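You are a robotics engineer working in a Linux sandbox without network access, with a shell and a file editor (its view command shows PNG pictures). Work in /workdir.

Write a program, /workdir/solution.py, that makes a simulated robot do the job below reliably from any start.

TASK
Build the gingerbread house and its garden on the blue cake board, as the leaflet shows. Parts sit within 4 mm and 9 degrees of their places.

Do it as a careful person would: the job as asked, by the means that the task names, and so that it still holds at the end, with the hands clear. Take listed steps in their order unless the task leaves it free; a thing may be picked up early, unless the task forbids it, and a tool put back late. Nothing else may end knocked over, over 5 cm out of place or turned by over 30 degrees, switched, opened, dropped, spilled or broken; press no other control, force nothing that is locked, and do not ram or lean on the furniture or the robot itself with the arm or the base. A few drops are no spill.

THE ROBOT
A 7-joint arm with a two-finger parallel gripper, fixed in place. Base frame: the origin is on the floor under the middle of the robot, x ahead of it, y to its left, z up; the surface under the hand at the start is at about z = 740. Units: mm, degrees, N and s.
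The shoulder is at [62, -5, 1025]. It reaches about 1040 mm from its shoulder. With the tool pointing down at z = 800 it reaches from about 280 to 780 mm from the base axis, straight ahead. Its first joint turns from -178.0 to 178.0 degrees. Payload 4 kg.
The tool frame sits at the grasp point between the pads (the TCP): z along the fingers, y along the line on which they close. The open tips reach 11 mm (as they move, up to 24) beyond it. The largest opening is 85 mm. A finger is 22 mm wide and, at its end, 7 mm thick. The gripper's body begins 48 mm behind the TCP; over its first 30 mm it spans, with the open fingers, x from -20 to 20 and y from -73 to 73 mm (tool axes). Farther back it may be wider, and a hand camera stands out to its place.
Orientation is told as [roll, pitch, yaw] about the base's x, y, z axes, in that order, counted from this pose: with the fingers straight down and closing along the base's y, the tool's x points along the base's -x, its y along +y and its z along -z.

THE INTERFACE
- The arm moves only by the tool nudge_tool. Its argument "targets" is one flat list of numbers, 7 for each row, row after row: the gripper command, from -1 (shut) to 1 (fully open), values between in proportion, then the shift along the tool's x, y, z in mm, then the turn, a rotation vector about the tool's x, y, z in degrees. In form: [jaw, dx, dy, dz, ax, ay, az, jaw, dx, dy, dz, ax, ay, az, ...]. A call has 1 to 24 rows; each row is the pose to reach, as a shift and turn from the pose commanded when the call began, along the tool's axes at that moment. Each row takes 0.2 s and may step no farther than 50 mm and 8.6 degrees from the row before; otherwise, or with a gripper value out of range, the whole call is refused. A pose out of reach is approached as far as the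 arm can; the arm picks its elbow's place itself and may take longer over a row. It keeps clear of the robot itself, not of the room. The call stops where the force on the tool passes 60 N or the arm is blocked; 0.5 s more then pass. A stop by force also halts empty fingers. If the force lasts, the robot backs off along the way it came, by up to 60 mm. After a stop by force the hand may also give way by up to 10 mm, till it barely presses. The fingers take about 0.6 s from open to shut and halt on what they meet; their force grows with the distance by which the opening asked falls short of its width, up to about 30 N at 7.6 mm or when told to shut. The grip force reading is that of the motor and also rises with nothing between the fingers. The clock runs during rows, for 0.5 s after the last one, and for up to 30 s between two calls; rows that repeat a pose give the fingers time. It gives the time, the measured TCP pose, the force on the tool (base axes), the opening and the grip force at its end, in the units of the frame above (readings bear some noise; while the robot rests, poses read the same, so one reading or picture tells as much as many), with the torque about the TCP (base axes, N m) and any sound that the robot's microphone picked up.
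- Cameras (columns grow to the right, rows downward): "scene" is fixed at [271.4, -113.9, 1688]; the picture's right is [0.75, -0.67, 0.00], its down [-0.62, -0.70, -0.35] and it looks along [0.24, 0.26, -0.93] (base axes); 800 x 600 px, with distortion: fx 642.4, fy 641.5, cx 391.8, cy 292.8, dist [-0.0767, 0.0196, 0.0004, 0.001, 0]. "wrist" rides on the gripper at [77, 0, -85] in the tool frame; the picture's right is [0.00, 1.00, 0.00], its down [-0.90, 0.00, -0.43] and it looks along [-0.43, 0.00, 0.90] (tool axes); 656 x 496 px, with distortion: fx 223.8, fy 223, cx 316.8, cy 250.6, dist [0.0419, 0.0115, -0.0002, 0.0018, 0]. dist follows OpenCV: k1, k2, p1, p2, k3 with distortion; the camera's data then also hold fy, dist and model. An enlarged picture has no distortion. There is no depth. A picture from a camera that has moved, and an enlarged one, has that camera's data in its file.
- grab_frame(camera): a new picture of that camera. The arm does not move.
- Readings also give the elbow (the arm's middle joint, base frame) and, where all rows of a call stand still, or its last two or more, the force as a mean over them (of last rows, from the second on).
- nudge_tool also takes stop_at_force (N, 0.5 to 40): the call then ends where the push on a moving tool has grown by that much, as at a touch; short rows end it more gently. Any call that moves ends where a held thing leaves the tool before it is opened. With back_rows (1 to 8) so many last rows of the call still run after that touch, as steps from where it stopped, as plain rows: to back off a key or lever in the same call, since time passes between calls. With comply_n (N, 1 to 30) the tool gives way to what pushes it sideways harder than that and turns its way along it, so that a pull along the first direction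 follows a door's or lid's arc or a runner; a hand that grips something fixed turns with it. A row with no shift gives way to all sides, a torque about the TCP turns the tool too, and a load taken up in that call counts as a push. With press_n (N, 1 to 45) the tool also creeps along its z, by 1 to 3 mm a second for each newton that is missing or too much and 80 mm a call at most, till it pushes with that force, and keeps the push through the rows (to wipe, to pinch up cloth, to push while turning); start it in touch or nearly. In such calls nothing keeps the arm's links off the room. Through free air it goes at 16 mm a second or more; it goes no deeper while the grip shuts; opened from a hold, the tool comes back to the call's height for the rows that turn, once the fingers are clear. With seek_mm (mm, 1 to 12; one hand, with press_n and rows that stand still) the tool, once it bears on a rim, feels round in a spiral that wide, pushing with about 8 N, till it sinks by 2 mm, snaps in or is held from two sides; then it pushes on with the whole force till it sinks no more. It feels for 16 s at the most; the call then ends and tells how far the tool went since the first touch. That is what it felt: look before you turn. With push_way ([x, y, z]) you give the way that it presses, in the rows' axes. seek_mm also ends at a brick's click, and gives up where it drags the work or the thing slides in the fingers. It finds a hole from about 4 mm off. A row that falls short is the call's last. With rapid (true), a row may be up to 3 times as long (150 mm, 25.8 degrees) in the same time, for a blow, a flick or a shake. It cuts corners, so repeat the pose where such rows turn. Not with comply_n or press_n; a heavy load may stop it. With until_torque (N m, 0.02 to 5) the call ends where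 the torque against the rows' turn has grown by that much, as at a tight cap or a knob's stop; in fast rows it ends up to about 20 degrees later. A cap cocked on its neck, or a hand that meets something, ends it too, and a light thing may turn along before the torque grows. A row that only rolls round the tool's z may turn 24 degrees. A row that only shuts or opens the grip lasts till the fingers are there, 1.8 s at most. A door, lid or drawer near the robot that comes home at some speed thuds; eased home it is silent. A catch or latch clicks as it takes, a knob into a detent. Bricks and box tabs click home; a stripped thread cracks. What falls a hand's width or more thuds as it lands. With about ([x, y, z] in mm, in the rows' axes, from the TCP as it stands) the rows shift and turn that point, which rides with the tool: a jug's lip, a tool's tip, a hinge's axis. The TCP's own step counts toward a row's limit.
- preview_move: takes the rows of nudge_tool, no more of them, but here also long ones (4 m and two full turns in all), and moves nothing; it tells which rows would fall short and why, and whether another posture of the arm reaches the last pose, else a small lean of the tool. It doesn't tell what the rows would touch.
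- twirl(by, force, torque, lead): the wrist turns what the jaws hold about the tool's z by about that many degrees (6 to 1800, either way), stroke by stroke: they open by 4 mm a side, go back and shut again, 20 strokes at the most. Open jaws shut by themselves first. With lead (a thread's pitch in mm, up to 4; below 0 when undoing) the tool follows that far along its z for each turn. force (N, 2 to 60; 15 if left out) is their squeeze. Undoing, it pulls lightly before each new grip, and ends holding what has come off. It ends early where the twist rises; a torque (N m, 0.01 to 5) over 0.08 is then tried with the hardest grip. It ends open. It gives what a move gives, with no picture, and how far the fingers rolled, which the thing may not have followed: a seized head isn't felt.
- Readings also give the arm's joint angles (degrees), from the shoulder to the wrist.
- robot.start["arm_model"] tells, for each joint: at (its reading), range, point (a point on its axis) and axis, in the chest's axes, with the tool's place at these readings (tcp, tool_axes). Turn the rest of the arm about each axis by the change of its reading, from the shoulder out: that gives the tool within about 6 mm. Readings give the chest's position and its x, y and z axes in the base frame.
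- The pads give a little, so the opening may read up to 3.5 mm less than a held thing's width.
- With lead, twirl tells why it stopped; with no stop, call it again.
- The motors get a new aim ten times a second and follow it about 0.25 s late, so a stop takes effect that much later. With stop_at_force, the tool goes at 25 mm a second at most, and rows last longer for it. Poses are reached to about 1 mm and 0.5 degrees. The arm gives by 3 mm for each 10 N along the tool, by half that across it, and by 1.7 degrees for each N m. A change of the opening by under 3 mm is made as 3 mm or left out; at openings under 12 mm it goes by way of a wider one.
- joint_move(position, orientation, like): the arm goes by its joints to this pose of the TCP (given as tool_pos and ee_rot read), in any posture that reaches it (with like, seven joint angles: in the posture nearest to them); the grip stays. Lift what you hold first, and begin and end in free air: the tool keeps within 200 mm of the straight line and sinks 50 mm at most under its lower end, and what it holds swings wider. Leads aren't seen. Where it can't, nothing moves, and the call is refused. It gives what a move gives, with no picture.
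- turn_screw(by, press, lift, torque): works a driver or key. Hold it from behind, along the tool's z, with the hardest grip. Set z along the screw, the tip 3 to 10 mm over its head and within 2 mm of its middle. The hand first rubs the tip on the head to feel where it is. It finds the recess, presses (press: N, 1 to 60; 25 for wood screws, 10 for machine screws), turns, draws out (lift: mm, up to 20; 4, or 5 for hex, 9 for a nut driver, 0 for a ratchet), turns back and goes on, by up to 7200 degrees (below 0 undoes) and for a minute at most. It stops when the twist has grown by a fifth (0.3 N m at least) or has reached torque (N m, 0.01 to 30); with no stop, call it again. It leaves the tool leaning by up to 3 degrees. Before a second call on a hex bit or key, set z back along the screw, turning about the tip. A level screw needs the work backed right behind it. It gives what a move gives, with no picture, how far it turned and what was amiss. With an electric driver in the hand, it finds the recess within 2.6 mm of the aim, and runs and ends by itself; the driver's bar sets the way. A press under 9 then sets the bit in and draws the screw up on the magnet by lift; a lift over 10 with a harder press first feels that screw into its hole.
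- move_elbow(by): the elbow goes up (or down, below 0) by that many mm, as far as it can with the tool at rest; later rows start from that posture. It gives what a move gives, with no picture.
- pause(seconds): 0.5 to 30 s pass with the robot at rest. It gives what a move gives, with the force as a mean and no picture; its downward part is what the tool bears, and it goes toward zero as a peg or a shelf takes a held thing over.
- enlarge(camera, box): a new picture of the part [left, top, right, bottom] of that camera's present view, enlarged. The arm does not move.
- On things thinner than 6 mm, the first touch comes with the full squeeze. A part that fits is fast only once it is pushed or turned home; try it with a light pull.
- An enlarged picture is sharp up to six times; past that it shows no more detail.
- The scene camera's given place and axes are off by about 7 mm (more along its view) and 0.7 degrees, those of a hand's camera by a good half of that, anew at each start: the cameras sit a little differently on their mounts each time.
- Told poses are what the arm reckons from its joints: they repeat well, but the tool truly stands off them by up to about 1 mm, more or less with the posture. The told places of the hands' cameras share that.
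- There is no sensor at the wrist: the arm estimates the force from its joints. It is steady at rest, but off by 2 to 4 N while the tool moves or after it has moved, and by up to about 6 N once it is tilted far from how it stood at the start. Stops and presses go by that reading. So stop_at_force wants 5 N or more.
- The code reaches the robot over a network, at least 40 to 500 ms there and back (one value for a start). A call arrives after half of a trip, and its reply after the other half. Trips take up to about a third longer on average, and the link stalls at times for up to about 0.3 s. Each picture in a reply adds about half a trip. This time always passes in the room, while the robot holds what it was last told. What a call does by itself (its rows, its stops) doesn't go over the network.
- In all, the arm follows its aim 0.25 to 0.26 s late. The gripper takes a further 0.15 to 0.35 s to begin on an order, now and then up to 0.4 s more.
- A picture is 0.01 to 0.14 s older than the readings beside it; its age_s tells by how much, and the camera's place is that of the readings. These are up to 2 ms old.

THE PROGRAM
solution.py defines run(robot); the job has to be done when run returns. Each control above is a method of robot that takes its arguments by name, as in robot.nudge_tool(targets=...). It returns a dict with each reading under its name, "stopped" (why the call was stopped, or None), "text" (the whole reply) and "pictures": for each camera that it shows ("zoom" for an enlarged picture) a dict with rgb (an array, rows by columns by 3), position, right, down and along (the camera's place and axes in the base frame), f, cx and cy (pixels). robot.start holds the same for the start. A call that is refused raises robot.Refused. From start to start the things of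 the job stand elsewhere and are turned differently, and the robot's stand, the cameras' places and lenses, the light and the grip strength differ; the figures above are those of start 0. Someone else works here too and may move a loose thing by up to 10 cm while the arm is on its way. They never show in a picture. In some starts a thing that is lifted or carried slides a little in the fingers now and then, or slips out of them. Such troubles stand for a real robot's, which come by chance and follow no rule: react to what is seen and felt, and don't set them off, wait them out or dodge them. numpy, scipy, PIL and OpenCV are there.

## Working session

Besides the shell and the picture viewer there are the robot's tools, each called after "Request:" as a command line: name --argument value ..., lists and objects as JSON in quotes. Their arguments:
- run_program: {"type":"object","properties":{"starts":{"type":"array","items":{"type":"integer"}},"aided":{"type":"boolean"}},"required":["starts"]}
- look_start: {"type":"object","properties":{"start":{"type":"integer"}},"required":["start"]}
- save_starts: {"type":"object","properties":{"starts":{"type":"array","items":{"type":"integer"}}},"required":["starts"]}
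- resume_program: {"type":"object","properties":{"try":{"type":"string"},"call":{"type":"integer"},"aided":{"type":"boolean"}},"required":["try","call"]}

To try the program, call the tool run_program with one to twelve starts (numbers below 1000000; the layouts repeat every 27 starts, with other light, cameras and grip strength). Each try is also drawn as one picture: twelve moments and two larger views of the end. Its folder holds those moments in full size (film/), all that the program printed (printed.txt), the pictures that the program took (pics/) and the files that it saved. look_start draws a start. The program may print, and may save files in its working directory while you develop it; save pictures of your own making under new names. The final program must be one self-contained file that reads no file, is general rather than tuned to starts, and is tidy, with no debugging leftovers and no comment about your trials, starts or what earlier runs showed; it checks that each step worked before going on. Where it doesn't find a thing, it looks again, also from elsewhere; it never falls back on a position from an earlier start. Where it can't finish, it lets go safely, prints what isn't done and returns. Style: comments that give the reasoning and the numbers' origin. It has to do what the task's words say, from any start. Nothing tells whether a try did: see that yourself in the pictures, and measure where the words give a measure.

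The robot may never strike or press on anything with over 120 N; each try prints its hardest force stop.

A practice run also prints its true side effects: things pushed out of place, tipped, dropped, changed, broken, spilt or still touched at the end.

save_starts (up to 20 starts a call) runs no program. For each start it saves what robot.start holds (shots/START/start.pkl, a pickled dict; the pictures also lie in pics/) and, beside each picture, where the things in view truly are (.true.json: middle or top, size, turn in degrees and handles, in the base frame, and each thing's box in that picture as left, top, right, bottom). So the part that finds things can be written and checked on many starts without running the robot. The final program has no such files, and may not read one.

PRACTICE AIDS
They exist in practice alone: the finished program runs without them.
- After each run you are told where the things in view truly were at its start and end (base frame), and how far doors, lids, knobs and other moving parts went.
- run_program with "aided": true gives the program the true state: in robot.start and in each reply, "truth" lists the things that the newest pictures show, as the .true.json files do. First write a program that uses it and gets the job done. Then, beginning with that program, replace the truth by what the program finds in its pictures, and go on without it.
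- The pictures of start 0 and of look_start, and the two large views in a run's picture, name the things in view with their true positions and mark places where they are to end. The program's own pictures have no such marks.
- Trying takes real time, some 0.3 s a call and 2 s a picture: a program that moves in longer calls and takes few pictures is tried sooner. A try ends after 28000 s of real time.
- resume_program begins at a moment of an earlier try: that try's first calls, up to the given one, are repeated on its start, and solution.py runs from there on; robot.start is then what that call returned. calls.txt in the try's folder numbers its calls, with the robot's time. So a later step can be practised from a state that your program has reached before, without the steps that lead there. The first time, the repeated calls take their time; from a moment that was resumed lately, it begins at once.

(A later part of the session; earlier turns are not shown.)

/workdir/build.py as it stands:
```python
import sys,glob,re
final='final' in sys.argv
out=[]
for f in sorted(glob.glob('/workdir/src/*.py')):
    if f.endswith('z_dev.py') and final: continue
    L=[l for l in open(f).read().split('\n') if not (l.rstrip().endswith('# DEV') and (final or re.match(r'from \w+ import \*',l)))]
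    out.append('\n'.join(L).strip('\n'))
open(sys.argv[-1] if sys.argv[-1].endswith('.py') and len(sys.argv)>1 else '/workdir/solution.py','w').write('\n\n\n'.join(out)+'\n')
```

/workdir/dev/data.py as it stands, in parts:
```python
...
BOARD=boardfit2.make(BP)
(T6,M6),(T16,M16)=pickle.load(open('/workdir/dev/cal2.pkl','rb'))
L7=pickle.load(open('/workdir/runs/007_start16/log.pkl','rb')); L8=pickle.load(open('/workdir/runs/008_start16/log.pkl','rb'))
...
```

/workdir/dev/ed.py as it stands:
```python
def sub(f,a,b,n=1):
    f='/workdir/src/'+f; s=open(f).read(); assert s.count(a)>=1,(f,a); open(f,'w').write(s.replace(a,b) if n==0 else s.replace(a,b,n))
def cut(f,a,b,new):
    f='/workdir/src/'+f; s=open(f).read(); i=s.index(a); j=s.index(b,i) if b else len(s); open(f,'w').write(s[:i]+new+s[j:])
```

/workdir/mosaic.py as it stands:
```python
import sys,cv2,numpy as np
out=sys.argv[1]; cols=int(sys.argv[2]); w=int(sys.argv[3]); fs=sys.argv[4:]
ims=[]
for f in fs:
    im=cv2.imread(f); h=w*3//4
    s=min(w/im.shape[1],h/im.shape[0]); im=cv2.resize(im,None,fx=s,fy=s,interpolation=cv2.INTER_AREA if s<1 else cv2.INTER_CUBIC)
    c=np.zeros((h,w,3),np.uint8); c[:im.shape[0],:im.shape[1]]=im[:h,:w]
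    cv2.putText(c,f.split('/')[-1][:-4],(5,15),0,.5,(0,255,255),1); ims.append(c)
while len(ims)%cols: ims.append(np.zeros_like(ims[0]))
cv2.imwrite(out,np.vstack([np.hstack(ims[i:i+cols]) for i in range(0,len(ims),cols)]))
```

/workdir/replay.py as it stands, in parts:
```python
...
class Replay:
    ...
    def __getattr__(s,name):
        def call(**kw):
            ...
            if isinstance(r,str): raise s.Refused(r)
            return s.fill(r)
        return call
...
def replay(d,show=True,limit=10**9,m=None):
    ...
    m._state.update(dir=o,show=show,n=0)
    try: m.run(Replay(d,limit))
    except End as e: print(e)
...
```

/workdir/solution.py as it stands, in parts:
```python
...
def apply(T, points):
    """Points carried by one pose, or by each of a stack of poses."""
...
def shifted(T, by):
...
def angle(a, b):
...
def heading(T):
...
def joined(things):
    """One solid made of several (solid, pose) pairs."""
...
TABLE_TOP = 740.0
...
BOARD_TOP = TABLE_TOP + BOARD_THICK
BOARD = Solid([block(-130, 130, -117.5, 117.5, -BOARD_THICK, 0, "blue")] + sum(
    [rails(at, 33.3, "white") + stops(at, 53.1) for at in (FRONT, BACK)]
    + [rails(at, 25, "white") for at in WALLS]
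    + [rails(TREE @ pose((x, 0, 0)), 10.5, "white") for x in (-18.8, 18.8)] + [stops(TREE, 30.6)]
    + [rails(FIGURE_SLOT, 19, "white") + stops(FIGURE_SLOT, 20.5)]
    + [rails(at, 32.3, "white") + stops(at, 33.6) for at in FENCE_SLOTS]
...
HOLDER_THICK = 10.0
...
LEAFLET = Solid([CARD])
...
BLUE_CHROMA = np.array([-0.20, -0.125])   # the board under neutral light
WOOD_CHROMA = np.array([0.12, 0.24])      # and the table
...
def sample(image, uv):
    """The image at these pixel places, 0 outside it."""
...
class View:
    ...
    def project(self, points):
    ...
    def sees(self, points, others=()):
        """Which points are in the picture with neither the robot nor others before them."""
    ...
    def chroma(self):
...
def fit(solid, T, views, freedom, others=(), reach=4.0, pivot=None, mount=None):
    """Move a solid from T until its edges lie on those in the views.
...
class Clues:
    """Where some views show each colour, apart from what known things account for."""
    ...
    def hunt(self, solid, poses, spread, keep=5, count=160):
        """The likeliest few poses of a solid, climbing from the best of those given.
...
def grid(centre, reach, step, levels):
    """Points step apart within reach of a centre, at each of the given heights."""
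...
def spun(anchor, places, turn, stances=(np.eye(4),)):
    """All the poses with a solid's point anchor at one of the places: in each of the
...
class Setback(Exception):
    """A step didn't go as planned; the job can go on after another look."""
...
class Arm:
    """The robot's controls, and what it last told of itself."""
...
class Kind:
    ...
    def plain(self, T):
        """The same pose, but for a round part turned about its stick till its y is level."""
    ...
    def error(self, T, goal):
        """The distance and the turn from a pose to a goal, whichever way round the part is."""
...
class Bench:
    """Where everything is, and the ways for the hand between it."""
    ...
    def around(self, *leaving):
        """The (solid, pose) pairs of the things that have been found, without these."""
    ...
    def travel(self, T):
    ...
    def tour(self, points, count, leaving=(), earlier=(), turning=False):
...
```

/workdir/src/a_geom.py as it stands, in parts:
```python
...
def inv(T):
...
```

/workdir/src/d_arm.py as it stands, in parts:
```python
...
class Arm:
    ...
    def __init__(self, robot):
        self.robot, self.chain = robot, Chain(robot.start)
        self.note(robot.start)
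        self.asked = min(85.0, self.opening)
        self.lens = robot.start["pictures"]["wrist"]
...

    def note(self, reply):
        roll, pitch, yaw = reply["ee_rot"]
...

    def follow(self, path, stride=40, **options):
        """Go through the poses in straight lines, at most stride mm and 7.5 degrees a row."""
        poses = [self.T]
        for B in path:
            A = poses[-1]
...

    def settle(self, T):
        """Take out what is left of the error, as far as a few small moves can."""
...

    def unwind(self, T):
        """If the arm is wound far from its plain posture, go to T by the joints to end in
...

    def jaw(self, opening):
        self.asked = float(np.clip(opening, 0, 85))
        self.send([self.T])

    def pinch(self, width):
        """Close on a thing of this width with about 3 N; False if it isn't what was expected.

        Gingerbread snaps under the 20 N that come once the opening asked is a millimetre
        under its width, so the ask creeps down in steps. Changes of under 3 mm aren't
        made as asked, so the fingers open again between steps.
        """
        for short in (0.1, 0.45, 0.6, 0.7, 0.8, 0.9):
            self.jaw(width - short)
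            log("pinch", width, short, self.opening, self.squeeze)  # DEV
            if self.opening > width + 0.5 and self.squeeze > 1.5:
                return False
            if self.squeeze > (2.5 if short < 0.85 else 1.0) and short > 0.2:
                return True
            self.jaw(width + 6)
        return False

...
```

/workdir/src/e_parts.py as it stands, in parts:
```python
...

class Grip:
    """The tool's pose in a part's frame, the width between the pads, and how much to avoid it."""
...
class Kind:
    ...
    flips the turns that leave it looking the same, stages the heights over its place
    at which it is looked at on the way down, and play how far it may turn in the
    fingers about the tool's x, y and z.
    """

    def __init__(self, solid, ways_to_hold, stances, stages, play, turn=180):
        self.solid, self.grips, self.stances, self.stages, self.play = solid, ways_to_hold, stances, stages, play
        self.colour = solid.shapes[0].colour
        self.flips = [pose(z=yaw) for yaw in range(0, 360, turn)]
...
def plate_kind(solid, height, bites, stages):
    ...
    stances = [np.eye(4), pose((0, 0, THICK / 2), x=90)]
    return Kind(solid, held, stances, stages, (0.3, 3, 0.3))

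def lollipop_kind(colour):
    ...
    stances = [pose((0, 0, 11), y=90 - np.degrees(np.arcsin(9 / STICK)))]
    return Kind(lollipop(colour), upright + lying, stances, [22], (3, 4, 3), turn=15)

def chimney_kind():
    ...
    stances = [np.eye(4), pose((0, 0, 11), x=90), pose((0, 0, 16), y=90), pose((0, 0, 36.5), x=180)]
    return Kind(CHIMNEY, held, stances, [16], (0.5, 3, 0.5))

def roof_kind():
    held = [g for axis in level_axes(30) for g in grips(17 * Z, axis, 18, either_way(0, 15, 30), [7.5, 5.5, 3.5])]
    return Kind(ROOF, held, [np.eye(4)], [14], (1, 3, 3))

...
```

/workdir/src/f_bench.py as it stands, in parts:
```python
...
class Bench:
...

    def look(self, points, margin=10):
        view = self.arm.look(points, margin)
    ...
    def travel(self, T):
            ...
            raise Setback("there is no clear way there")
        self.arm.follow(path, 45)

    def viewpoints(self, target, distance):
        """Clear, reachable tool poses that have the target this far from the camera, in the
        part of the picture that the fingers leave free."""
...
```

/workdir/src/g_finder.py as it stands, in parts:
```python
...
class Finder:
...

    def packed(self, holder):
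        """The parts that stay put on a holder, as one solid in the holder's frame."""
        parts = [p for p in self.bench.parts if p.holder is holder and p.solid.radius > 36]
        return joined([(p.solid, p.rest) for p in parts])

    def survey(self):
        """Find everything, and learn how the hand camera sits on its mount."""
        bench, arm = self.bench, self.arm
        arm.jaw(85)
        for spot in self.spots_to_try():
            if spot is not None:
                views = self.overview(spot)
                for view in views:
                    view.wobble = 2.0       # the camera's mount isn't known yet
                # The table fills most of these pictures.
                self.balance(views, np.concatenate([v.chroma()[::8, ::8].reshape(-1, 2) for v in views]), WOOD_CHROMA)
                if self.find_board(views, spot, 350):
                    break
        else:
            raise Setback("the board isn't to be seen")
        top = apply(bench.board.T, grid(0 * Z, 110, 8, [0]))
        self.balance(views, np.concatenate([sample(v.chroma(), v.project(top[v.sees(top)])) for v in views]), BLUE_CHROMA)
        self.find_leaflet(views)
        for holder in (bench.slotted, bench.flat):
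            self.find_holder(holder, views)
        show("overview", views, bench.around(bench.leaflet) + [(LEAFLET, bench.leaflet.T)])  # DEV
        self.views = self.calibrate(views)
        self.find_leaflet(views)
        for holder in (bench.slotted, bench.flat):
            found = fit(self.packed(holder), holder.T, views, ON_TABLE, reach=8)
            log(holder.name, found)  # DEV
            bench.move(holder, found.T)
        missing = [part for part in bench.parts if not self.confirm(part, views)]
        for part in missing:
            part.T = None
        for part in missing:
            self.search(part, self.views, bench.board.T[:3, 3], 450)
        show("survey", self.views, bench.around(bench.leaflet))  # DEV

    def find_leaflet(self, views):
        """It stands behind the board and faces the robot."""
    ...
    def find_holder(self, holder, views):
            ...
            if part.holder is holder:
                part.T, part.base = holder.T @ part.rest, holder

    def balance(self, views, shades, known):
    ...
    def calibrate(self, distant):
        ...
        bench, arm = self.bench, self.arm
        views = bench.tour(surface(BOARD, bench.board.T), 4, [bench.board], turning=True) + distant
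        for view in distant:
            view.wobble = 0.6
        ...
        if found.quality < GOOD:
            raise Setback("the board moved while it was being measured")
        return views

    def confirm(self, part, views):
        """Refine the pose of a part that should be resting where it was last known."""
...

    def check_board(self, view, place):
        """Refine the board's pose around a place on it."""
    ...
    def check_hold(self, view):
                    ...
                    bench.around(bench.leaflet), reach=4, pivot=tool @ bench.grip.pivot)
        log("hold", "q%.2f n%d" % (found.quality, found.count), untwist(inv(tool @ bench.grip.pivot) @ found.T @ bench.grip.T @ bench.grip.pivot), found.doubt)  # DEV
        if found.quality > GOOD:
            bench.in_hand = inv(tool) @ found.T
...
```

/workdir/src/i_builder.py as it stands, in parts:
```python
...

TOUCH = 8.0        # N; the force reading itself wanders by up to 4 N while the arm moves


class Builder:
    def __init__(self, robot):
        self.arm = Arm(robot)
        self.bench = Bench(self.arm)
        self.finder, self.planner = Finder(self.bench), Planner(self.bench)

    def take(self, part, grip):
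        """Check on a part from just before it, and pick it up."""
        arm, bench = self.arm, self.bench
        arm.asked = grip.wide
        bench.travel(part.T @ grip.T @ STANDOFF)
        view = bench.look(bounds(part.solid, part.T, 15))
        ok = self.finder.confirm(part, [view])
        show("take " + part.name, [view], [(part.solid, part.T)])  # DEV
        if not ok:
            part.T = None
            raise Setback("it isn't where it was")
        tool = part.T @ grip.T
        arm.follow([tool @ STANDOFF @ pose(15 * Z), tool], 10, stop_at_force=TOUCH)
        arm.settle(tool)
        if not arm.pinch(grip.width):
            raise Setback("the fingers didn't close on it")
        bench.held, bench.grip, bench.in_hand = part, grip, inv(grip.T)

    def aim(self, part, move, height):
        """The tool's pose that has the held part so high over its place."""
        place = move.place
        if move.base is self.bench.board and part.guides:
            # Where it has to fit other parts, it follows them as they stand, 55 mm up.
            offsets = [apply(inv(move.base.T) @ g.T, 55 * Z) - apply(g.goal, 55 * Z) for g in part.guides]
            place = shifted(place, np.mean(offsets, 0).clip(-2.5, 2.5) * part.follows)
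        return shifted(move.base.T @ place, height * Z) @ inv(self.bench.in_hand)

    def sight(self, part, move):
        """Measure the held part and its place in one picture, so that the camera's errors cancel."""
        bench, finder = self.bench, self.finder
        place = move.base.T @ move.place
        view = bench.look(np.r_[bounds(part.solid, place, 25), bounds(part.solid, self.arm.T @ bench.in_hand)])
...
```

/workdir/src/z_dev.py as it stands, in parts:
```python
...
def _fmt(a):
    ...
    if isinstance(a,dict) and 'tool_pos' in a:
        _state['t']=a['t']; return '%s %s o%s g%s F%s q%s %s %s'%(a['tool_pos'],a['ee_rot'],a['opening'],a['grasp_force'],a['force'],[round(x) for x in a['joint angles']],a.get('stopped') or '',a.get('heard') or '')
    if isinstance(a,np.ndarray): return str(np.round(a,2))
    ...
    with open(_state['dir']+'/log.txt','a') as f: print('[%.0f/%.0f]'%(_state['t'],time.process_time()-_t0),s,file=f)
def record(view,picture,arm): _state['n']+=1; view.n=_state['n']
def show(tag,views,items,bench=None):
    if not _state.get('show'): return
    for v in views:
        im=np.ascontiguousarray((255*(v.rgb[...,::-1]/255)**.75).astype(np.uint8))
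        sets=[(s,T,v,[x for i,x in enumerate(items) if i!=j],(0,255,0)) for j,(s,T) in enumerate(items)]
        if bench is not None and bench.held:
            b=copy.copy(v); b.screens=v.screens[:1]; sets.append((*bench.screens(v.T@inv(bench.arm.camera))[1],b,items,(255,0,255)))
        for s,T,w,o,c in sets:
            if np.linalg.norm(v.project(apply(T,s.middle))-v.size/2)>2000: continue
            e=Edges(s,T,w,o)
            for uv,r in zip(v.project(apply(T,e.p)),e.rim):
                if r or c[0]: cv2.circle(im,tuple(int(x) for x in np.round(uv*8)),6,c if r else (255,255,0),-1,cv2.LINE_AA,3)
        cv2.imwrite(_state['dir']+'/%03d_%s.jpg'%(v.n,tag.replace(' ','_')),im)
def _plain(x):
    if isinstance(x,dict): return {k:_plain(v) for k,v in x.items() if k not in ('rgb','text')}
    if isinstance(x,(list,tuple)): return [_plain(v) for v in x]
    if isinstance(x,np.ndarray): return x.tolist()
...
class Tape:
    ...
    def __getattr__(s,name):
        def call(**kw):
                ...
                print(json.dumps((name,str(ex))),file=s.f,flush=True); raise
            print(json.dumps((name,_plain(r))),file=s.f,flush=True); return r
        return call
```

View /tmp/m.png

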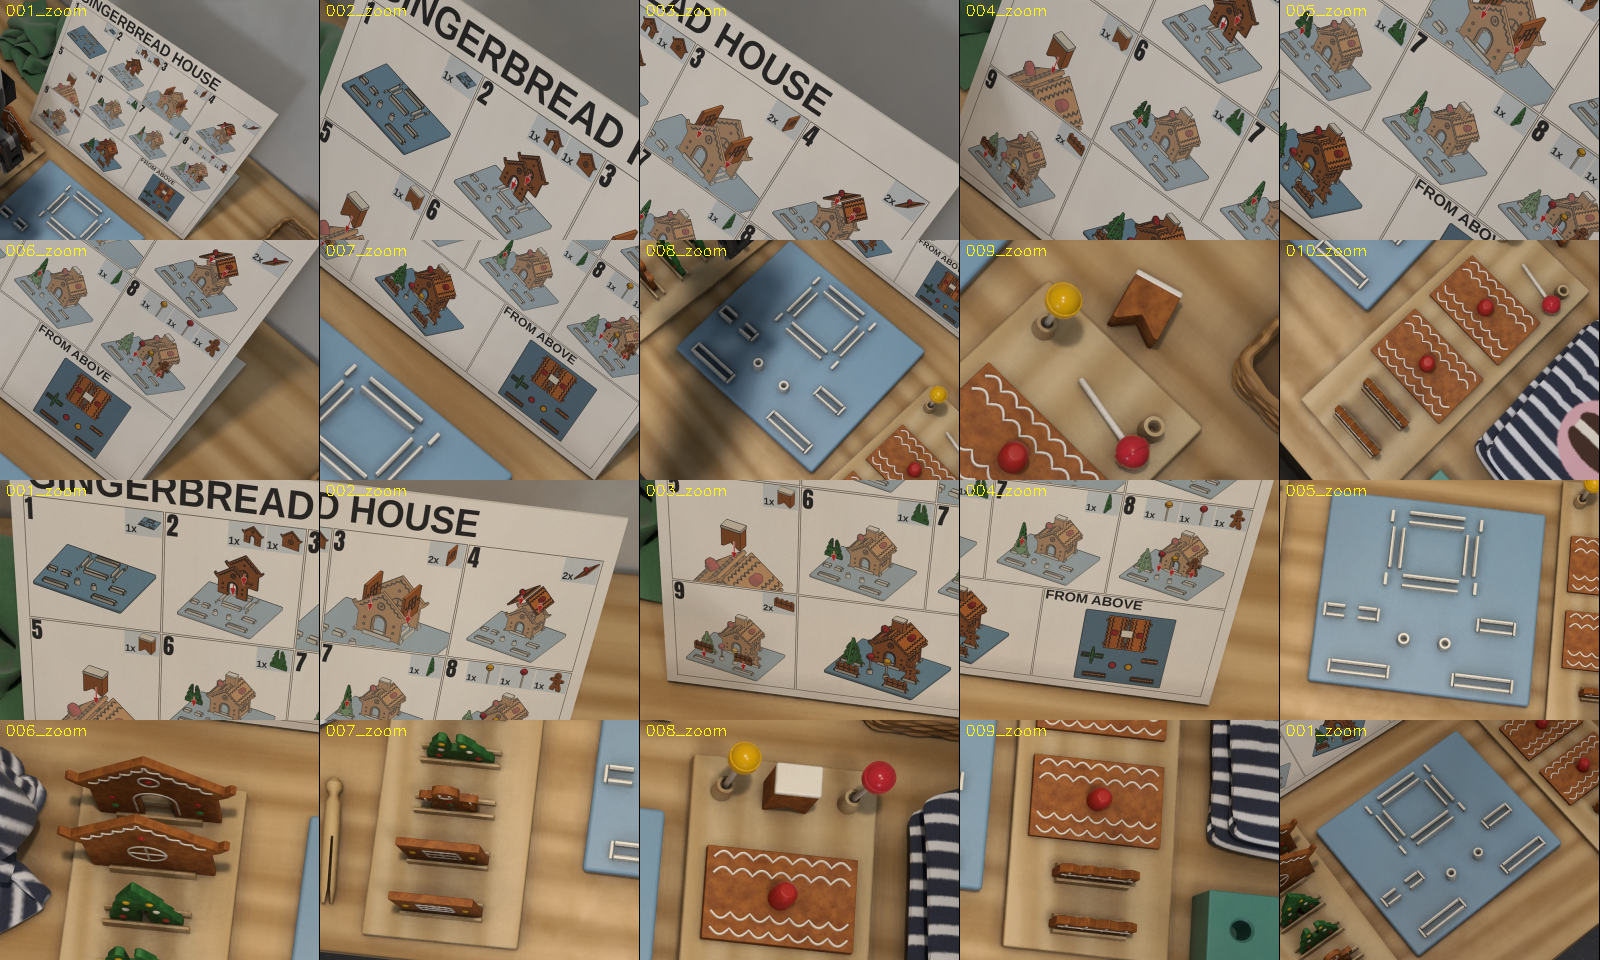

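```bash
cd /workdir && grep "   arm" runs/015_start3/log.txt | sed -n 14,62p | cut -c1-170
```

```text
[60/13]    arm [179.3, 703.0, 889.7] [0.9, 29.9, -43.9] o18.1 g0.1 F[2.9, -2.4, -0.7] q[49, 66, -59, 55, 31, 59, 49]  
[63/13]    arm [164.9, 718.0, 849.0] [0.3, 29.9, -44.2] o18.1 g0.1 F[3.1, -1.3, 0.9] q[52, 70, -57, 54, 31, 56, 49]  
[64/13]    arm [163.8, 719.0, 849.4] [-0.3, 29.8, -44.5] o18.1 g0.1 F[2.9, -2.4, -0.7] q[52, 70, -57, 53, 31, 57, 49]  
[66/13]    arm [164.6, 718.2, 849.4] [0.3, 29.9, -44.2] o18.1 g0.1 F[1.2, -1.8, -0.7] q[52, 70, -57, 54, 31, 56, 49]  
[68/13]    arm [164.5, 718.2, 849.4] [0.3, 29.9, -44.2] o18.1 g0.1 F[1.4, -1.8, -0.6] q[52, 70, -57, 54, 31, 56, 49]  
[69/13]    arm [164.5, 719.3, 849.4] [0.3, 29.6, -44.6] o6.8 g1.7 F[0.4, -1.1, -0.2] q[52, 69, -57, 54, 32, 56, 48]  
[70/13]    arm [165.0, 719.0, 849.0] [0.3, 29.6, -44.5] o12.7 g0.0 F[-0.1, -1.6, -0.7] q[52, 70, -57, 54, 32, 56, 48]  
[71/13]    arm [165.0, 719.0, 848.9] [0.3, 29.6, -44.6] o6.8 g3.8 F[0.2, -1.4, -0.7] q[52, 70, -57, 54, 32, 56, 48]  
[76/13]    arm [363.0, 563.4, 880.4] [0.0, 30.0, -45.5] o6.8 g3.5 F[0.6, -0.3, -1.4] q[24, 66, -63, 63, 29, 64, 65]  
[78/13]    arm [361.8, 562.7, 869.6] [0.0, 30.0, -45.5] o6.8 g3.5 F[1.9, -0.6, 0.1] q[24, 67, -63, 64, 29, 63, 65]  
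[80/13]    arm [361.6, 562.8, 870.2] [0.6, 29.5, -45.7] o6.8 g3.2 F[1.1, -0.9, -1.1] q[24, 66, -63, 65, 30, 62, 64]  
[82/13]    arm [361.9, 563.0, 870.9] [0.0, 30.0, -46.0] o6.8 g3.4 F[1.9, -1.5, -1.8] q[24, 66, -63, 64, 29, 63, 64]  
[83/13]    arm [361.9, 562.8, 870.1] [0.0, 30.0, -45.5] o6.8 g3.2 F[2.0, -1.2, -1.1] q[24, 67, -63, 64, 29, 63, 65]  
[85/13]    arm [362.3, 562.7, 854.8] [0.3, 29.7, -45.4] o6.8 g3.2 F[2.3, -0.8, 0.8] q[24, 68, -62, 65, 30, 61, 65]  
[87/14]    arm [362.3, 562.8, 855.1] [0.4, 29.7, -45.3] o17.6 g0.1 F[2.3, -0.9, 1.4] q[24, 68, -62, 65, 30, 61, 65]  
[89/14]    arm [377.9, 546.2, 894.2] [0.5, 29.7, -45.4] o17.6 g0.0 F[1.1, -0.9, -2.2] q[22, 65, -64, 64, 28, 66, 66]  
[94/14]    arm [220.3, 728.4, 878.6] [0.0, 44.7, -44.7] o17.6 g0.2 F[2.6, -0.6, -0.7] q[42, 75, -66, 52, 24, 55, 63]  
[97/14]    arm [198.6, 748.9, 847.3] [0.1, 44.7, -44.7] o17.6 g0.1 F[2.0, -1.8, -0.6] q[45, 78, -65, 50, 25, 52, 63]  
[98/14]    arm [197.8, 748.6, 847.1] [0.1, 45.2, -44.2] o17.6 g0.0 F[1.5, -1.0, -0.1] q[45, 78, -65, 50, 24, 52, 64]  
[100/14]    arm [197.8, 748.6, 847.3] [0.2, 44.7, -44.1] o17.6 g0.0 F[1.6, -1.2, -0.4] q[45, 78, -65, 49, 25, 53, 63]  
[101/14]    arm [197.7, 748.5, 847.0] [-0.5, 44.6, -45.1] o17.6 g0.0 F[2.0, -1.1, 0.1] q[46, 78, -65, 49, 24, 52, 62]  
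[102/14]    arm [197.9, 748.3, 847.0] [-0.5, 44.6, -45.1] o7.6 g0.1 F[2.1, -1.0, 0.2] q[45, 78, -65, 49, 24, 52, 62]  
[104/14]    arm [197.9, 748.3, 847.0] [-0.5, 44.6, -45.1] o12.4 g0.1 F[2.0, -0.9, 0.2] q[45, 78, -65, 49, 24, 52, 62]  
[105/14]    arm [197.9, 748.3, 847.0] [-0.5, 44.6, -45.1] o7.3 g0.5 F[2.0, -1.1, 0.2] q[45, 78, -65, 49, 24, 52, 62]  
[106/14]    arm [197.9, 748.3, 847.0] [-0.5, 44.6, -45.1] o13.2 g0.0 F[2.0, -1.1, 0.3] q[45, 78, -65, 49, 24, 52, 62]  
[108/14]    arm [198.0, 748.3, 847.0] [-0.5, 44.6, -45.1] o7.3 g0.9 F[2.3, -0.7, 0.4] q[45, 78, -65, 49, 24, 52, 63]  
[109/14]    arm [197.9, 748.3, 847.0] [-0.5, 44.6, -45.1] o12.7 g0.1 F[2.0, -1.1, 0.3] q[45, 78, -65, 49, 24, 52, 63]  
[110/14]    arm [198.1, 748.4, 847.0] [-0.4, 44.6, -45.0] o7.3 g2.7 F[2.2, -0.9, 0.1] q[45, 78, -65, 49, 24, 52, 63]  
[114/14]    arm [307.2, 505.0, 877.1] [-0.2, 45.3, -45.8] o6.8 g2.6 F[1.5, -2.4, 0.2] q[8, 70, -71, 86, 24, 49, 69]  
[117/14]    arm [309.7, 505.4, 866.7] [-0.2, 45.2, -45.8] o6.8 g2.4 F[0.7, -1.9, -0.5] q[8, 71, -71, 86, 24, 48, 70]  
[119/14]    arm [308.9, 505.5, 866.9] [-0.1, 44.7, -45.2] o6.8 g2.6 F[0.9, -2.1, -1.9] q[8, 70, -70, 86, 24, 49, 70]  
[120/14]    arm [308.9, 505.5, 866.5] [-0.2, 45.2, -45.3] o6.8 g1.8 F[1.2, -2.1, -2.7] q[8, 71, -71, 86, 24, 49, 70]  
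[122/14]    arm [308.5, 505.7, 866.8] [-0.2, 45.2, -45.8] o6.8 g2.8 F[1.6, -1.5, -3.8] q[8, 71, -70, 86, 24, 48, 70]  
[124/14]    arm [308.8, 505.2, 851.2] [-0.2, 45.0, -45.4] o6.8 g2.2 F[1.0, -1.3, -1.5] q[8, 72, -70, 86, 25, 47, 71]  
[126/15]    arm [308.7, 505.2, 851.3] [-0.2, 44.9, -45.4] o17.6 g0.0 F[1.3, -1.5, -1.1] q[8, 72, -70, 86, 25, 47, 71]  
[128/15]    arm [330.7, 482.6, 883.0] [-0.2, 44.9, -45.4] o17.6 g0.0 F[1.5, -1.4, -2.0] q[5, 70, -72, 85, 23, 53, 72]  
[133/15]    arm [3.2, 564.1, 860.6] [-0.1, -0.1, -43.6] o17.6 g0.1 F[0.6, -0.8, -0.1] q[74, 53, -46, 74, 38, 68, 15]  
[136/15]    arm [2.6, 561.2, 814.5] [0.3, 0.0, -44.6] o17.6 g0.0 F[0.2, 0.2, 2.7] q[74, 55, -43, 78, 40, 62, 12]  
[138/15]    arm [3.2, 562.3, 816.0] [0.3, 0.0, -44.6] o17.6 g0.1 F[-0.2, -0.3, 1.9] q[74, 55, -43, 78, 40, 62, 12]  
[139/15]    arm [3.4, 560.6, 814.9] [0.8, 0.0, -44.1] o17.6 g0.0 F[0.5, 0.1, 0.8] q[74, 55, -43, 78, 40, 62, 12]  
[141/15]    arm [2.6, 561.5, 814.9] [0.3, 0.0, -44.6] o17.6 g0.0 F[0.2, 0.1, 0.2] q[74, 55, -43, 78, 40, 62, 12]  
[142/15]    arm [2.6, 561.4, 814.9] [0.3, 0.0, -44.6] o7.6 g0.1 F[0.2, -0.1, -0.1] q[74, 55, -43, 78, 40, 62, 12]  
[143/15]    arm [2.6, 561.4, 814.9] [0.3, 0.0, -44.6] o12.7 g0.1 F[0.1, 0.2, 0.0] q[74, 55, -43, 78, 40, 62, 12]  
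[145/15]    arm [2.6, 561.4, 814.9] [0.3, 0.0, -44.6] o7.3 g0.1 F[0.2, 0.1, 0.0] q[74, 55, -43, 78, 40, 62, 12]  
[146/15]    arm [2.6, 561.4, 814.9] [0.3, 0.0, -44.6] o13.2 g0.0 F[0.2, 0.1, 0.1] q[74, 55, -43, 78, 40, 62, 12]  
[147/15]    arm [2.6, 561.4, 814.9] [0.3, 0.0, -44.6] o6.8 g1.1 F[0.1, -0.1, 0.1] q[74, 55, -43, 78, 40, 62, 12]  
[148/15]    arm [2.7, 561.4, 814.9] [0.3, 0.0, -44.6] o12.7 g0.1 F[0.0, -0.1, -0.1] q[74, 55, -43, 78, 40, 62, 12]  
[150/15]    arm [2.7, 561.4, 814.9] [0.3, 0.0, -44.6] o6.8 g3.1 F[0.2, 0.3, -0.1] q[74, 55, -43, 78, 40, 62, 12]  
[153/15]    arm [151.5, 566.4, 900.6] [1.3, -4.4, -92.3] o6.8 g3.2 F[-0.6, -1.1, 0.7] q[66, 50, -35, 64, 28, 78, -11]  
```

```bash
cd /workdir && python replay.py runs/015_start3 && ls runs/015_start3/re | tr '\n' ' ' && cd runs/015_start3/re && python ../../../mosaic.py /tmp/m.png 3 530 008_take* 009_put* 011_put* 014_put* 019_put* 021_put*
```

```text
the fingers didn't close on it
001_overview.jpg 001_survey.jpg 002_overview.jpg 002_survey.jpg 003_overview.jpg 003_survey.jpg 004_survey.jpg 005_survey.jpg 006_survey.jpg 007_survey.jpg 008_take_window_gable.jpg 009_put_window_gable.jpg 010_put_window_gable.jpg 011_put_window_gable.jpg 012_left_window_gable.jpg 013_take_door_gable.jpg 014_put_door_gable.jpg 015_put_door_gable.jpg 016_put_door_gable.jpg 017_left_door_gable.jpg 018_take_left_side_piece.jpg 019_put_left_side_piece.jpg 020_put_left_side_piece.jpg 021_put_left_side_piece.jpg 022_left_left_side_piece.jpg 023_take_right_side_piece.jpg 024_put_right_side_piece.jpg 025_put_right_side_piece.jpg 026_put_right_side_piece.jpg 027_left_right_side_piece.jpg 028_take_left_roof.jpg log.txt 
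```

View /tmp/m.png

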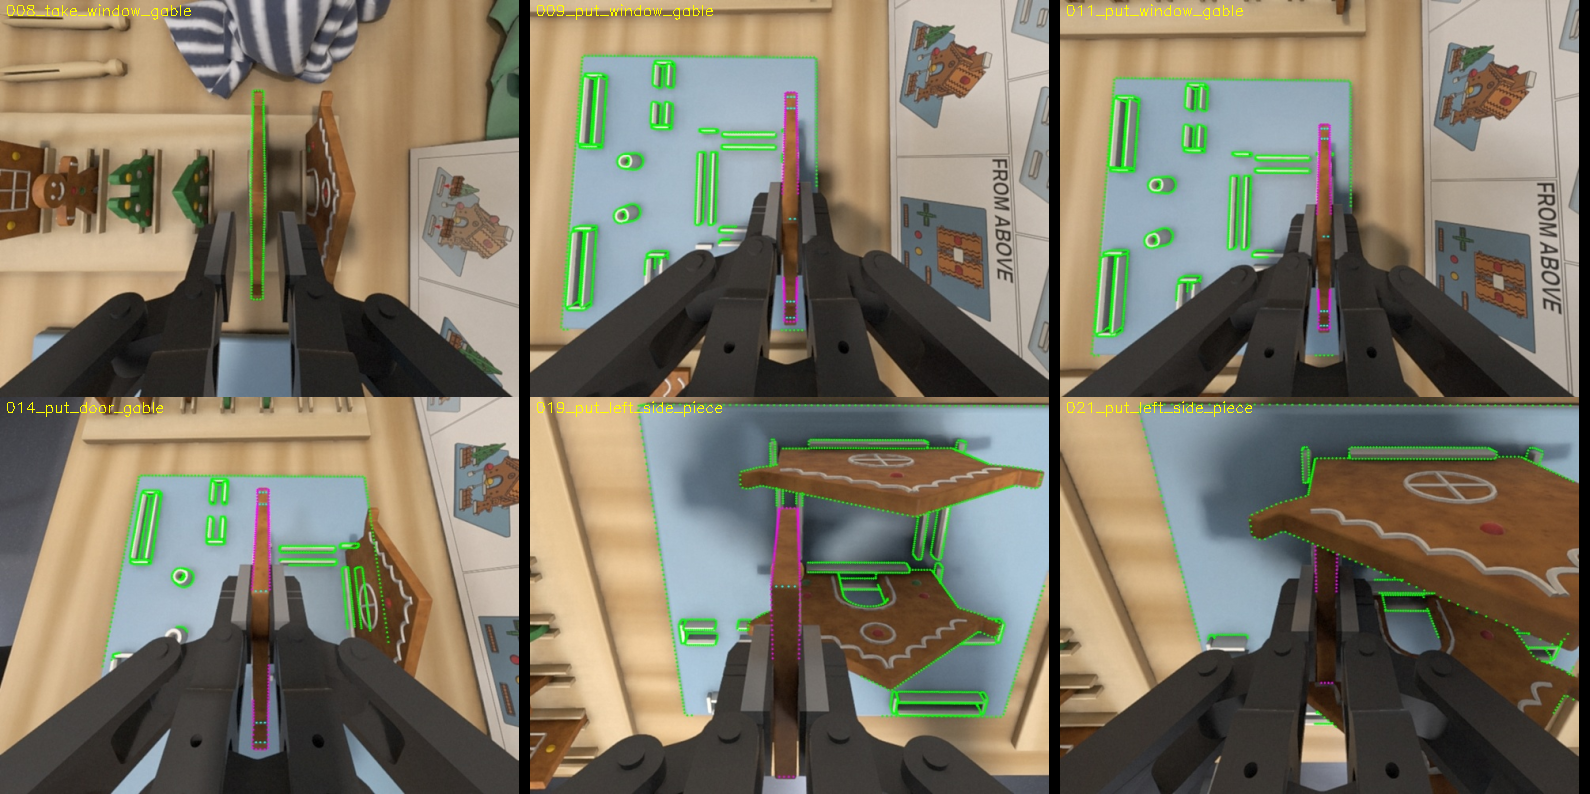

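```bash
cd /workdir && cat > /tmp/e1.py <<'E'
import sys; sys.path.insert(0,'/workdir/dev')
from ed import *
sub('d_arm.py','''        self.note(robot.start)
        self.asked''','''        self.note(robot.start)
        self.asked''')
cut('d_arm.py','    def note(self, reply):','    def follow(','''    def note(self, reply, aim=None):
        """Keep the readings, and the commanded pose from which the next rows will count.

        The tool ends within 0.3 mm and 0.15 degrees or so of that pose, at random. Chasing
        this error only makes the arm hunt, so the reading corrects the aim by a small
        share. After a stop, or with the two far apart, the reading is the better guess.
        """
        roll, pitch, yaw = reply["ee_rot"]
        self.T = pose(reply["tool_pos"], roll, pitch, yaw) @ DOWN
        self.q = np.radians(reply["joint angles"])
        self.opening, self.squeeze = reply["opening"], reply["grasp_force"]
        self.stopped = reply.get("stopped")
        kept = aim is not None and not self.stopped and np.all(np.less(apart(aim, self.T), (1.5, 0.7)))
        self.aim = between(aim, self.T, 0.25) if kept else self.T
        log("   arm", reply, None if aim is None else untwist(inv(aim) @ self.T))  # DEV

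    def send(self, poses, **options):
        rows = [[2 * self.asked / 85 - 1, *untwist(inv(self.aim) @ T)] for T in poses]
        self.note(self.robot.nudge_tool(targets=np.ravel(rows).tolist(), **options), poses[-1])

''')
sub('d_arm.py','poses = [self.T]\n','poses = [self.aim]\n')
cut('d_arm.py','    def settle(','    def unwind(','''    def raise_elbow(self):
        """Over many moves the elbow drifts to one side, which uses up the joints' range."""
        if abs(np.degrees(self.q[2])) > 30:
            with contextlib.suppress(self.robot.Refused):
                self.note(self.robot.move_elbow(by=200), self.aim)

''')
cut('d_arm.py','    def jaw(','    def look(','''    def jaw(self, opening):
        self.asked = float(np.clip(opening, 0, 85))
        self.send([self.aim])

    def pinch(self, width, shortfalls):
        """Close on a thing of this width with about 3 N; False if it isn't what was expected.

        Gingerbread snaps under the 20 N that come once the opening asked is well under its
        width, so the ask creeps down in steps. Changes of under 3 mm aren't made as asked,
        so each step starts from an opening 6 mm wider.
        """
        for short in shortfalls:
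            self.jaw(width + 6)
            self.jaw(width - short)
            log("pinch", width, short, self.opening, self.squeeze)  # DEV
            if self.squeeze > (1.5 if short >= shortfalls[-2] else 2.3):
                return abs(self.opening - width) < 1.5
        return False

''')
# parts
sub('e_parts.py','''    at which it is looked at on the way down, and play how far it may turn in the
    fingers about the tool's x, y and z.
    """

    def __init__(self, solid, ways_to_hold, stances, stages, play, turn=180):
        self.solid, self.grips, self.stances, self.stages, self.play = solid, ways_to_hold, stances, stages, play
''','''    at which it is looked at on the way down, play how far it may turn in the fingers
    about the tool's x, y and z, and pinches the steps by which they close on it.
    """

    def __init__(self, solid, ways_to_hold, stances, stages, play, pinches, turn=180):
        self.solid, self.grips, self.stances, self.stages = solid, ways_to_hold, stances, stages
        self.play, self.pinches = play, pinches
''')
sub('e_parts.py','stages, (0.3, 3, 0.3))','stages, (0.3, 2, 0.3), THIN)')
sub('e_parts.py','[22], (3, 4, 3), turn=15)','[22], (3, 4, 3), HARD, turn=15)')
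sub('e_parts.py','[16], (0.5, 3, 0.5))','[16], (0.5, 3, 0.5), STOUT)')
sub('e_parts.py','[14], (1, 3, 3))','[14], (1, 3, 3), STOUT)')
sub('e_parts.py','axis, 18, either','axis, 17.7, either')
sub('e_parts.py','class Grip:','''# By how much the opening asked falls short of the width, step by step. The pads' give keeps
# the force near 3 N from about 0.7 mm to 1.3 mm on a plate, and to 1.8 mm on thicker things.
THIN = (0.4, 0.55, 0.7, 0.85, 1.0, 1.15)
STOUT = (1.0, 1.3, 1.6, 1.9, 2.2)
HARD = (2.0, 2.5, 3.0)      # boiled sugar takes a firmer grip


class Grip:''')
sub('f_bench.py','''        self.arm.follow(path, 45)

    def viewpoints''','''        self.arm.follow(path, 45)
        self.arm.raise_elbow()

    def viewpoints''')
sub('z_dev.py',"_state['t']=a['t']; return","_state['t']=a['t']; return")
sub('z_dev.py','''            print(json.dumps((name,_plain(r))),file=s.f,flush=True); return r''','''            print(json.dumps((name,_plain(r))),file=s.f,flush=True); _state['truth']=r.get('truth') or _state.get('truth'); return r''')
E
python /tmp/e1.py && grep -n "truth" -r dev/*.py | head -5; head -c 600 runs/015_start3/calls.txt; cat runs/015_start3/printed.txt
```

```text
dev/cmp.py:6:th=truth(st)
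dev/xbase.py:33:        s.log.append(dict(tag=tag,cam=cam,pic=p,T=pose_of(s.last),opening=s.last['opening'],truth=r.get('truth'))); return r
1 1.0 s nudge_tool
2 2.9 s nudge_tool
3 6.3 s nudge_tool
4 9.6 s nudge_tool
5 9.8 s enlarge
6 12.9 s nudge_tool
7 13.1 s enlarge
8 16.4 s nudge_tool
9 16.7 s enlarge
10 27.2 s nudge_tool
11 27.4 s enlarge
12 31.8 s nudge_tool
13 32.0 s enlarge
14 36.3 s nudge_tool
15 40.5 s nudge_tool
16 44.4 s nudge_tool
17 44.6 s enlarge
18 49.3 s nudge_tool
19 49.5 s enlarge
20 59.6 s nudge_tool
21 59.8 s enlarge
22 62.9 s nudge_tool
23 64.4 s nudge_tool
24 66.0 s nudge_tool
25 67.5 s nudge_tool
26 68.8 s nudge_tool
27 70.0 s nudge_tool
28 71.1 s nudge_tool
29 75.5 s nudge_tool
30 75.7 s enlarge
31 77.8 s nthe fingers didn't close on it
```

```bash
cd /workdir && cat > /tmp/e2.py <<'E'
import sys; sys.path.insert(0,'/workdir/dev')
from ed import *
cut('g_finder.py','    def packed(self','    def find_leaflet(','''    def packed(self, holder):
        """The parts that are still on a holder, as one solid in the holder's frame. The
        small ones are left out, as they may have been knocked off."""
        parts = [p for p in self.bench.parts if p.base is holder and p.solid.radius > 36]
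        return joined([(p.solid, p.rest) for p in parts]) if parts else None

    def survey(self):
        """Find everything, and learn how the hand camera sits on its mount."""
        bench, arm = self.bench, self.arm
        arm.jaw(85)
        for spot in self.spots_to_try():
            if spot is not None:
                views = self.overview(spot)
                for view in views:
                    view.wobble = 2.0       # the camera's mount isn't known yet
                # The table fills most of these pictures.
                self.balance(views, np.concatenate([v.chroma()[::8, ::8].reshape(-1, 2) for v in views]), WOOD_CHROMA)
                if self.find_board(views, spot, 350):
                    break
        else:
            raise Setback("the board isn't to be seen")
        top = apply(bench.board.T, grid(0 * Z, 110, 8, [0]))
        self.balance(views, np.concatenate([sample(v.chroma(), v.project(top[v.sees(top)])) for v in views]), BLUE_CHROMA)
        for part in bench.parts:
            part.T, part.base = None, part.holder
        self.find_leaflet(views)
        for holder in (bench.slotted, bench.flat):
            self.find_holder(holder, views)
        show("overview", views, bench.around(bench.leaflet) + [(LEAFLET, bench.leaflet.T)])  # DEV
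        close = self.calibrate(views)
        self.find_leaflet(views)
        self.take_stock(views, close)

    def take_stock(self, views=None, close=()):
        """Check on everything from above, and look for what isn't where it was."""
        bench = self.bench
        if views is None:
            views = self.overview(bench.board.T[:3, 3])
            self.follow_board(views)
        for holder in (bench.slotted, bench.flat):
            self.follow_holder(holder, views)
        loose = [p for p in bench.parts if p is not bench.held]
        missing = [p for p in loose if p.T is None or not self.confirm(p, views)]
        for part in missing:
            part.T = part.base = None
        for part in missing:
            self.search(part, [*views, *close], bench.board.T[:3, 3], 450)
        show("stock", [*views, *close], bench.around(bench.leaflet))  # DEV

    def follow_board(self, views):
        bench = self.bench
        found = fit(BOARD, bench.board.T, views, ON_TABLE, bench.around(bench.board, bench.leaflet), reach=5)
        log("board", found)  # DEV
        if found.quality > GOOD:
            bench.move(bench.board, levelled(found.T, BOARD_TOP))
        elif not self.find_board(views, bench.board.T[:3, 3], 200):
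            raise Setback("the board isn't to be seen")

    def follow_holder(self, holder, views):
        """A holder is much the colour of the table, so it is found by the parts on it."""
        bench, packed = self.bench, self.packed(holder)
        if packed is None:
            return
        found = fit(packed, holder.T, views, ON_TABLE, reach=8)
        if found.quality < 0.45:
            places = grid(apply(holder.T, packed.middle), 130, 8, [holder.T[2, 3] + packed.middle[2]])
            poses = spun(packed.middle, places, 6)
            poses = poses[angle(poses[:, :3, 0], holder.T[:3, 0]) < 50]
            clues = Clues(views, bench.around(*[p for p in bench.parts if p.base is holder]))
            starts = clues.hunt(packed, poses, (6, 6, 0, 0, 0, 3), keep=3, count=300)
            found = best_fit(packed, starts, views, ON_TABLE, reach=7)
        log(holder.name, found)  # DEV
        if found.quality > 0.45:
            bench.move(holder, levelled(found.T, TABLE_TOP + HOLDER_THICK))

''')
sub('g_finder.py','''                part.T, part.base = holder.T @ part.rest, holder
''','''                part.T = holder.T @ part.rest
''')
sub('g_finder.py','''turning=True) + distant
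        for view in distant:''','''turning=True) + distant
        for view in distant:''')
sub('g_finder.py','''            raise Setback("the board moved while it was being measured")
        return views
''','''            raise Setback("the board moved while it was being measured")
        return views[:-len(distant)]
''')
cut('g_finder.py','    def confirm(self','    def check_board(','''    def confirm(self, part, views, freedom=None, least=GOOD):
        """Refine the pose of a part that should be resting where it was last known."""
        freedom = freedom or ((2, 2, 1, 3, 3, 3) if part.kind.round else (2, 2, 0.7, 0.7, 0.7, 1.5))
        found = best_fit(part.solid, [part.T], views, freedom, self.bench.around(part, self.bench.leaflet), reach=4)
        log("confirm", part.name, found)  # DEV
        if found.quality > least and found.count > 15:
            part.T = found.T
        return part.T is found.T

    def study(self, part):
        """Measure a part that isn't known to stand in a slot, from near by and from two sides."""
        bench = self.bench
        views = bench.tour(surface(part.solid, part.T), 2, [part])
        others = bench.around(part, bench.leaflet)
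        found = best_fit(part.solid, [part.T], views, (4, 4, 4, 8, 8, 8), others, reach=6)
        log("study", part.name, found)  # DEV
        centre, part.T = part.T[:3, 3], part.kind.plain(found.T) if found.quality > 0.7 else None
        if part.T is None and not self.search(part, views, centre, 100):
            raise Setback("it isn't where it was")
        show("study " + part.name, views, [(part.solid, part.T)])  # DEV

''')
sub('g_finder.py','''        log("hold", "q%.2f n%d" % (found.quality, found.count), untwist(inv(tool @ bench.grip.pivot) @ found.T @ bench.grip.T @ bench.grip.pivot), found.doubt)  # DEV
''','''        log("hold", "q%.2f n%d" % (found.quality, found.count), untwist(inv(tool @ bench.grip.pivot) @ found.T @ bench.grip.T @ bench.grip.pivot), found.doubt, true_off(part, found.T))  # DEV
''')
cut('i_builder.py','TOUCH = ',None,'''TOUCH = 8.0        # N; the force reading itself wanders by up to 4 N while the arm moves
CLOSE = (3.0, 6.0)  # mm and degrees: the task's 4 and 9, less what a measurement may be off by
TRIES = 7          # moves and setbacks allowed for one part


class Builder:
    def __init__(self, robot):
        self.arm = Arm(robot)
        self.bench = Bench(self.arm)
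        self.finder, self.planner = Finder(self.bench), Planner(self.bench)

    def take(self, part, grip):
        """Check on a part from just before it, and pick it up."""
        arm, bench = self.arm, self.bench
        arm.asked = grip.wide
        bench.travel(part.T @ grip.T @ STANDOFF)
        view = bench.look(bounds(part.solid, part.T, 15))
        ok = self.finder.confirm(part, [view])
        log("take", true_off(part, part.T))  # DEV
        show("take " + part.name, [view], [(part.solid, part.T)])  # DEV
        if not ok:
            raise Setback("it isn't where it was")
        tool = part.T @ grip.T
        bench.grip = grip
        arm.follow([tool @ STANDOFF @ pose(15 * Z), tool], 10, stop_at_force=TOUCH)
        if not arm.pinch(grip.width, part.kind.pinches):
            raise Setback("the fingers didn't close on it")
        bench.held, bench.in_hand, part.base = part, inv(arm.T) @ part.T, None

    def target(self, part, move):
        """Where the part is to go. If it has to fit other parts, it follows them as they stand, 55 mm up."""
        place = move.place
        if move.base is self.bench.board and part.guides:
            offsets = [apply(inv(move.base.T) @ g.T, 55 * Z) - apply(g.goal, 55 * Z) for g in part.guides]
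            place = shifted(place, np.mean(offsets, 0).clip(-2.5, 2.5) * part.follows)
        return move.base.T @ place

    def aim(self, part, move, height):
        """The tool's pose that has the held part so high over its place."""
        return shifted(self.target(part, move), height * Z) @ inv(self.bench.in_hand)

    def sight(self, part, move):
        """Measure the held part and its place in one picture, so that the camera's errors cancel."""
        bench, finder = self.bench, self.finder
        place = move.base.T @ move.place
        view = bench.look(np.r_[bounds(part.solid, place, 25), bounds(part.solid, self.arm.T @ bench.in_hand)])
        held = finder.check_hold(view)
        ok = move.base is not bench.board or finder.check_board(view, place)
        for guide in part.guides if move.base is bench.board else []:
            finder.confirm(guide, [view], (0.7, 0.25, 0.2, 0.25, 0.2, 0.25), 0.8)
        show("put " + part.name, [view], [(BOARD, bench.board.T)] + [(p.solid, p.T) for p in part.guides], bench)  # DEV
        return held, ok

    def put(self, part, move):
        arm, bench = self.arm, self.bench
        stages = part.kind.stages
        bench.travel(self.aim(part, move, stages[0] + 12))
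        held, ok = self.sight(part, move)
        if not held:
            raise Setback("it doesn't sit in the fingers as it did")
        if not ok:
            raise Setback("the board isn't where it was")
        last = stages[0] + 12
        for height in stages:
            for _ in range(3):
                arm.follow([self.aim(part, move, h) for h in (max(last - 2, height), height)], 10, stop_at_force=TOUCH)
                last = height
                self.sight(part, move)
                distance, turn = apart(arm.T @ bench.in_hand, shifted(self.target(part, move), height * Z))
                log("off by", distance, turn)  # DEV
                if distance < 1.5 and turn < 2:
                    break
        arm.follow([self.aim(part, move, last - 2), self.aim(part, move, 0.2)], 5, stop_at_force=TOUCH)
        part.T, part.base = arm.T @ bench.in_hand, move.base
        log("seated", *part.kind.error(part.T, move.base.T @ move.place))  # DEV
        self.let_go()
        view = bench.look(bounds(part.solid, part.T, 25))
        if move.base is bench.board:
            self.finder.check_board(view, part.T)
        ok = self.finder.confirm(part, [view], (1, 1, 0.5, 3, 3, 3) if part.kind.round else (1, 1, 0.5, 0.7, 0.7, 1.5))
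        show("left " + part.name, [view], [(part.solid, part.T)])  # DEV
        log("left", *part.kind.error(part.T, move.base.T @ move.place), true_off(part, part.T))  # DEV
        if not ok:
            part.base = None
            self.finder.study(part)

    def let_go(self):
        arm, bench = self.arm, self.bench
        arm.jaw(bench.grip.wide)
        bench.held = None
        arm.follow([arm.aim @ STANDOFF], 15)
        bench.grip = None

    def in_place(self, part):
        bench = self.bench
        if part is bench.held or part.T is None:
            return False
        return np.all(np.less(part.kind.error(part.T, bench.board.T @ part.goal), CLOSE))

    def recover(self):
        """After a setback: get the hand clear, and see how things stand."""
        arm, bench = self.arm, self.bench
        if bench.held:
            arm.follow([shifted(arm.T, 25 * Z)], 15)
            if arm.squeeze < 0.8:
                bench.held.T = None
                self.let_go()
        elif bench.grip:
            self.let_go()
        self.finder.take_stock()

    def fit_in(self, part):
        """Move a part until it is seen to be in its place."""
        bench, shaken = self.bench, False
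        for _ in range(TRIES):
            try:
                if shaken:
                    self.recover()
                if part.T is None:
                    raise Setback("it isn't to be seen")
                if part.base is None and not bench.held:
                    self.finder.study(part)
                if not self.in_place(part):
                    move = self.planner.plan(part)
                    if not bench.held:
                        self.take(part, move.grip)
                    self.put(part, move)
                if self.in_place(part):
                    part.base = bench.board
                    return True
                shaken = False
            except Setback as trouble:
                print(f"{part.name}: {trouble}")
                log("SETBACK", part.name, trouble)  # DEV
                shaken = True
        return False

    def build(self):
        self.finder.survey()
        for part in self.bench.parts:
            if not self.fit_in(part):
                raise Setback(f"the {part.name} isn't in its place")
        self.arm.follow([shifted(self.arm.T, 100 * Z)])


def run(robot):
    robot = Tape(robot) if type(robot).__name__ not in ("Replay", "Fake") else robot  # DEV
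    builder = Builder(robot)
    _state["builder"], _state["bench"] = builder, builder.bench  # DEV
    try:
        builder.build()
    except Setback as trouble:
        print(trouble)
''')
sub('z_dev.py','def record(view,picture,arm): _state[\'n\']+=1; view.n=_state[\'n\']','''def record(view,picture,arm):
    _state['n']+=1; view.n=_state['n']; known=_state.setdefault('known',[]); b=_state.get('bench')
    for t in _truth():
        same=[k for k in known if k['name']==t['name']]; d=[np.linalg.norm(np.subtract(k['centre'],t['centre'])) for k in same]
        if b.held and _is(b.held,t) and np.linalg.norm(apply(arm.T@b.in_hand,b.held.solid.middle)-t['centre'])<25: continue
        if not same or min(d)>2.5 or abs(same[int(np.argmin(d))]['tilt']-t['tilt'])>4:
            if same and _state['n']>7: log('MOVED',t['name'],t['centre'],t['yaw'],t['tilt'],'pic',_state['n'])
            known.insert(0,t)
def _truth():
    t=_state.get('truth') or []
    return t.get('things',[]) if isinstance(t,dict) else t
def _is(part,t): return part.name.replace('left ','').replace('right ','') in t['name']
def true_off(part,T):
    c=[t for t in _truth() if _is(part,t)]
    if not c: return ''
    t=min(c,key=lambda t:np.linalg.norm(apply(T,part.solid.middle)-t['centre']))
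    return 'true-est %s tilt %s/%.0f yaw %s/%.0f'%(np.round(apply(inv(T),t['centre'])-part.solid.middle,1),t['tilt'],angle(T[:3,2],Z),t['yaw'],heading(T))''')
sub('z_dev.py',"def _plain(x):","def _plain(x):")
E
python /tmp/e2.py && sed -i "s/            return s.fill(r)/            s.m._state['truth']=r.get('truth') or s.m._state.get('truth')\n            return s.fill(r)/; s/    try: m.run(Replay(d,limit))/    Replay.m=m\n    try: m.run(Replay(d,limit))/" replay.py && python build.py && python -c "
import solution" && python replay.py runs/015_start3 40; grep -v "   arm" runs/015_start3/re/log.txt | cut -c1-150 | tail -8
```

```text
diverged at call 7: move_elbow vs enlarge
```

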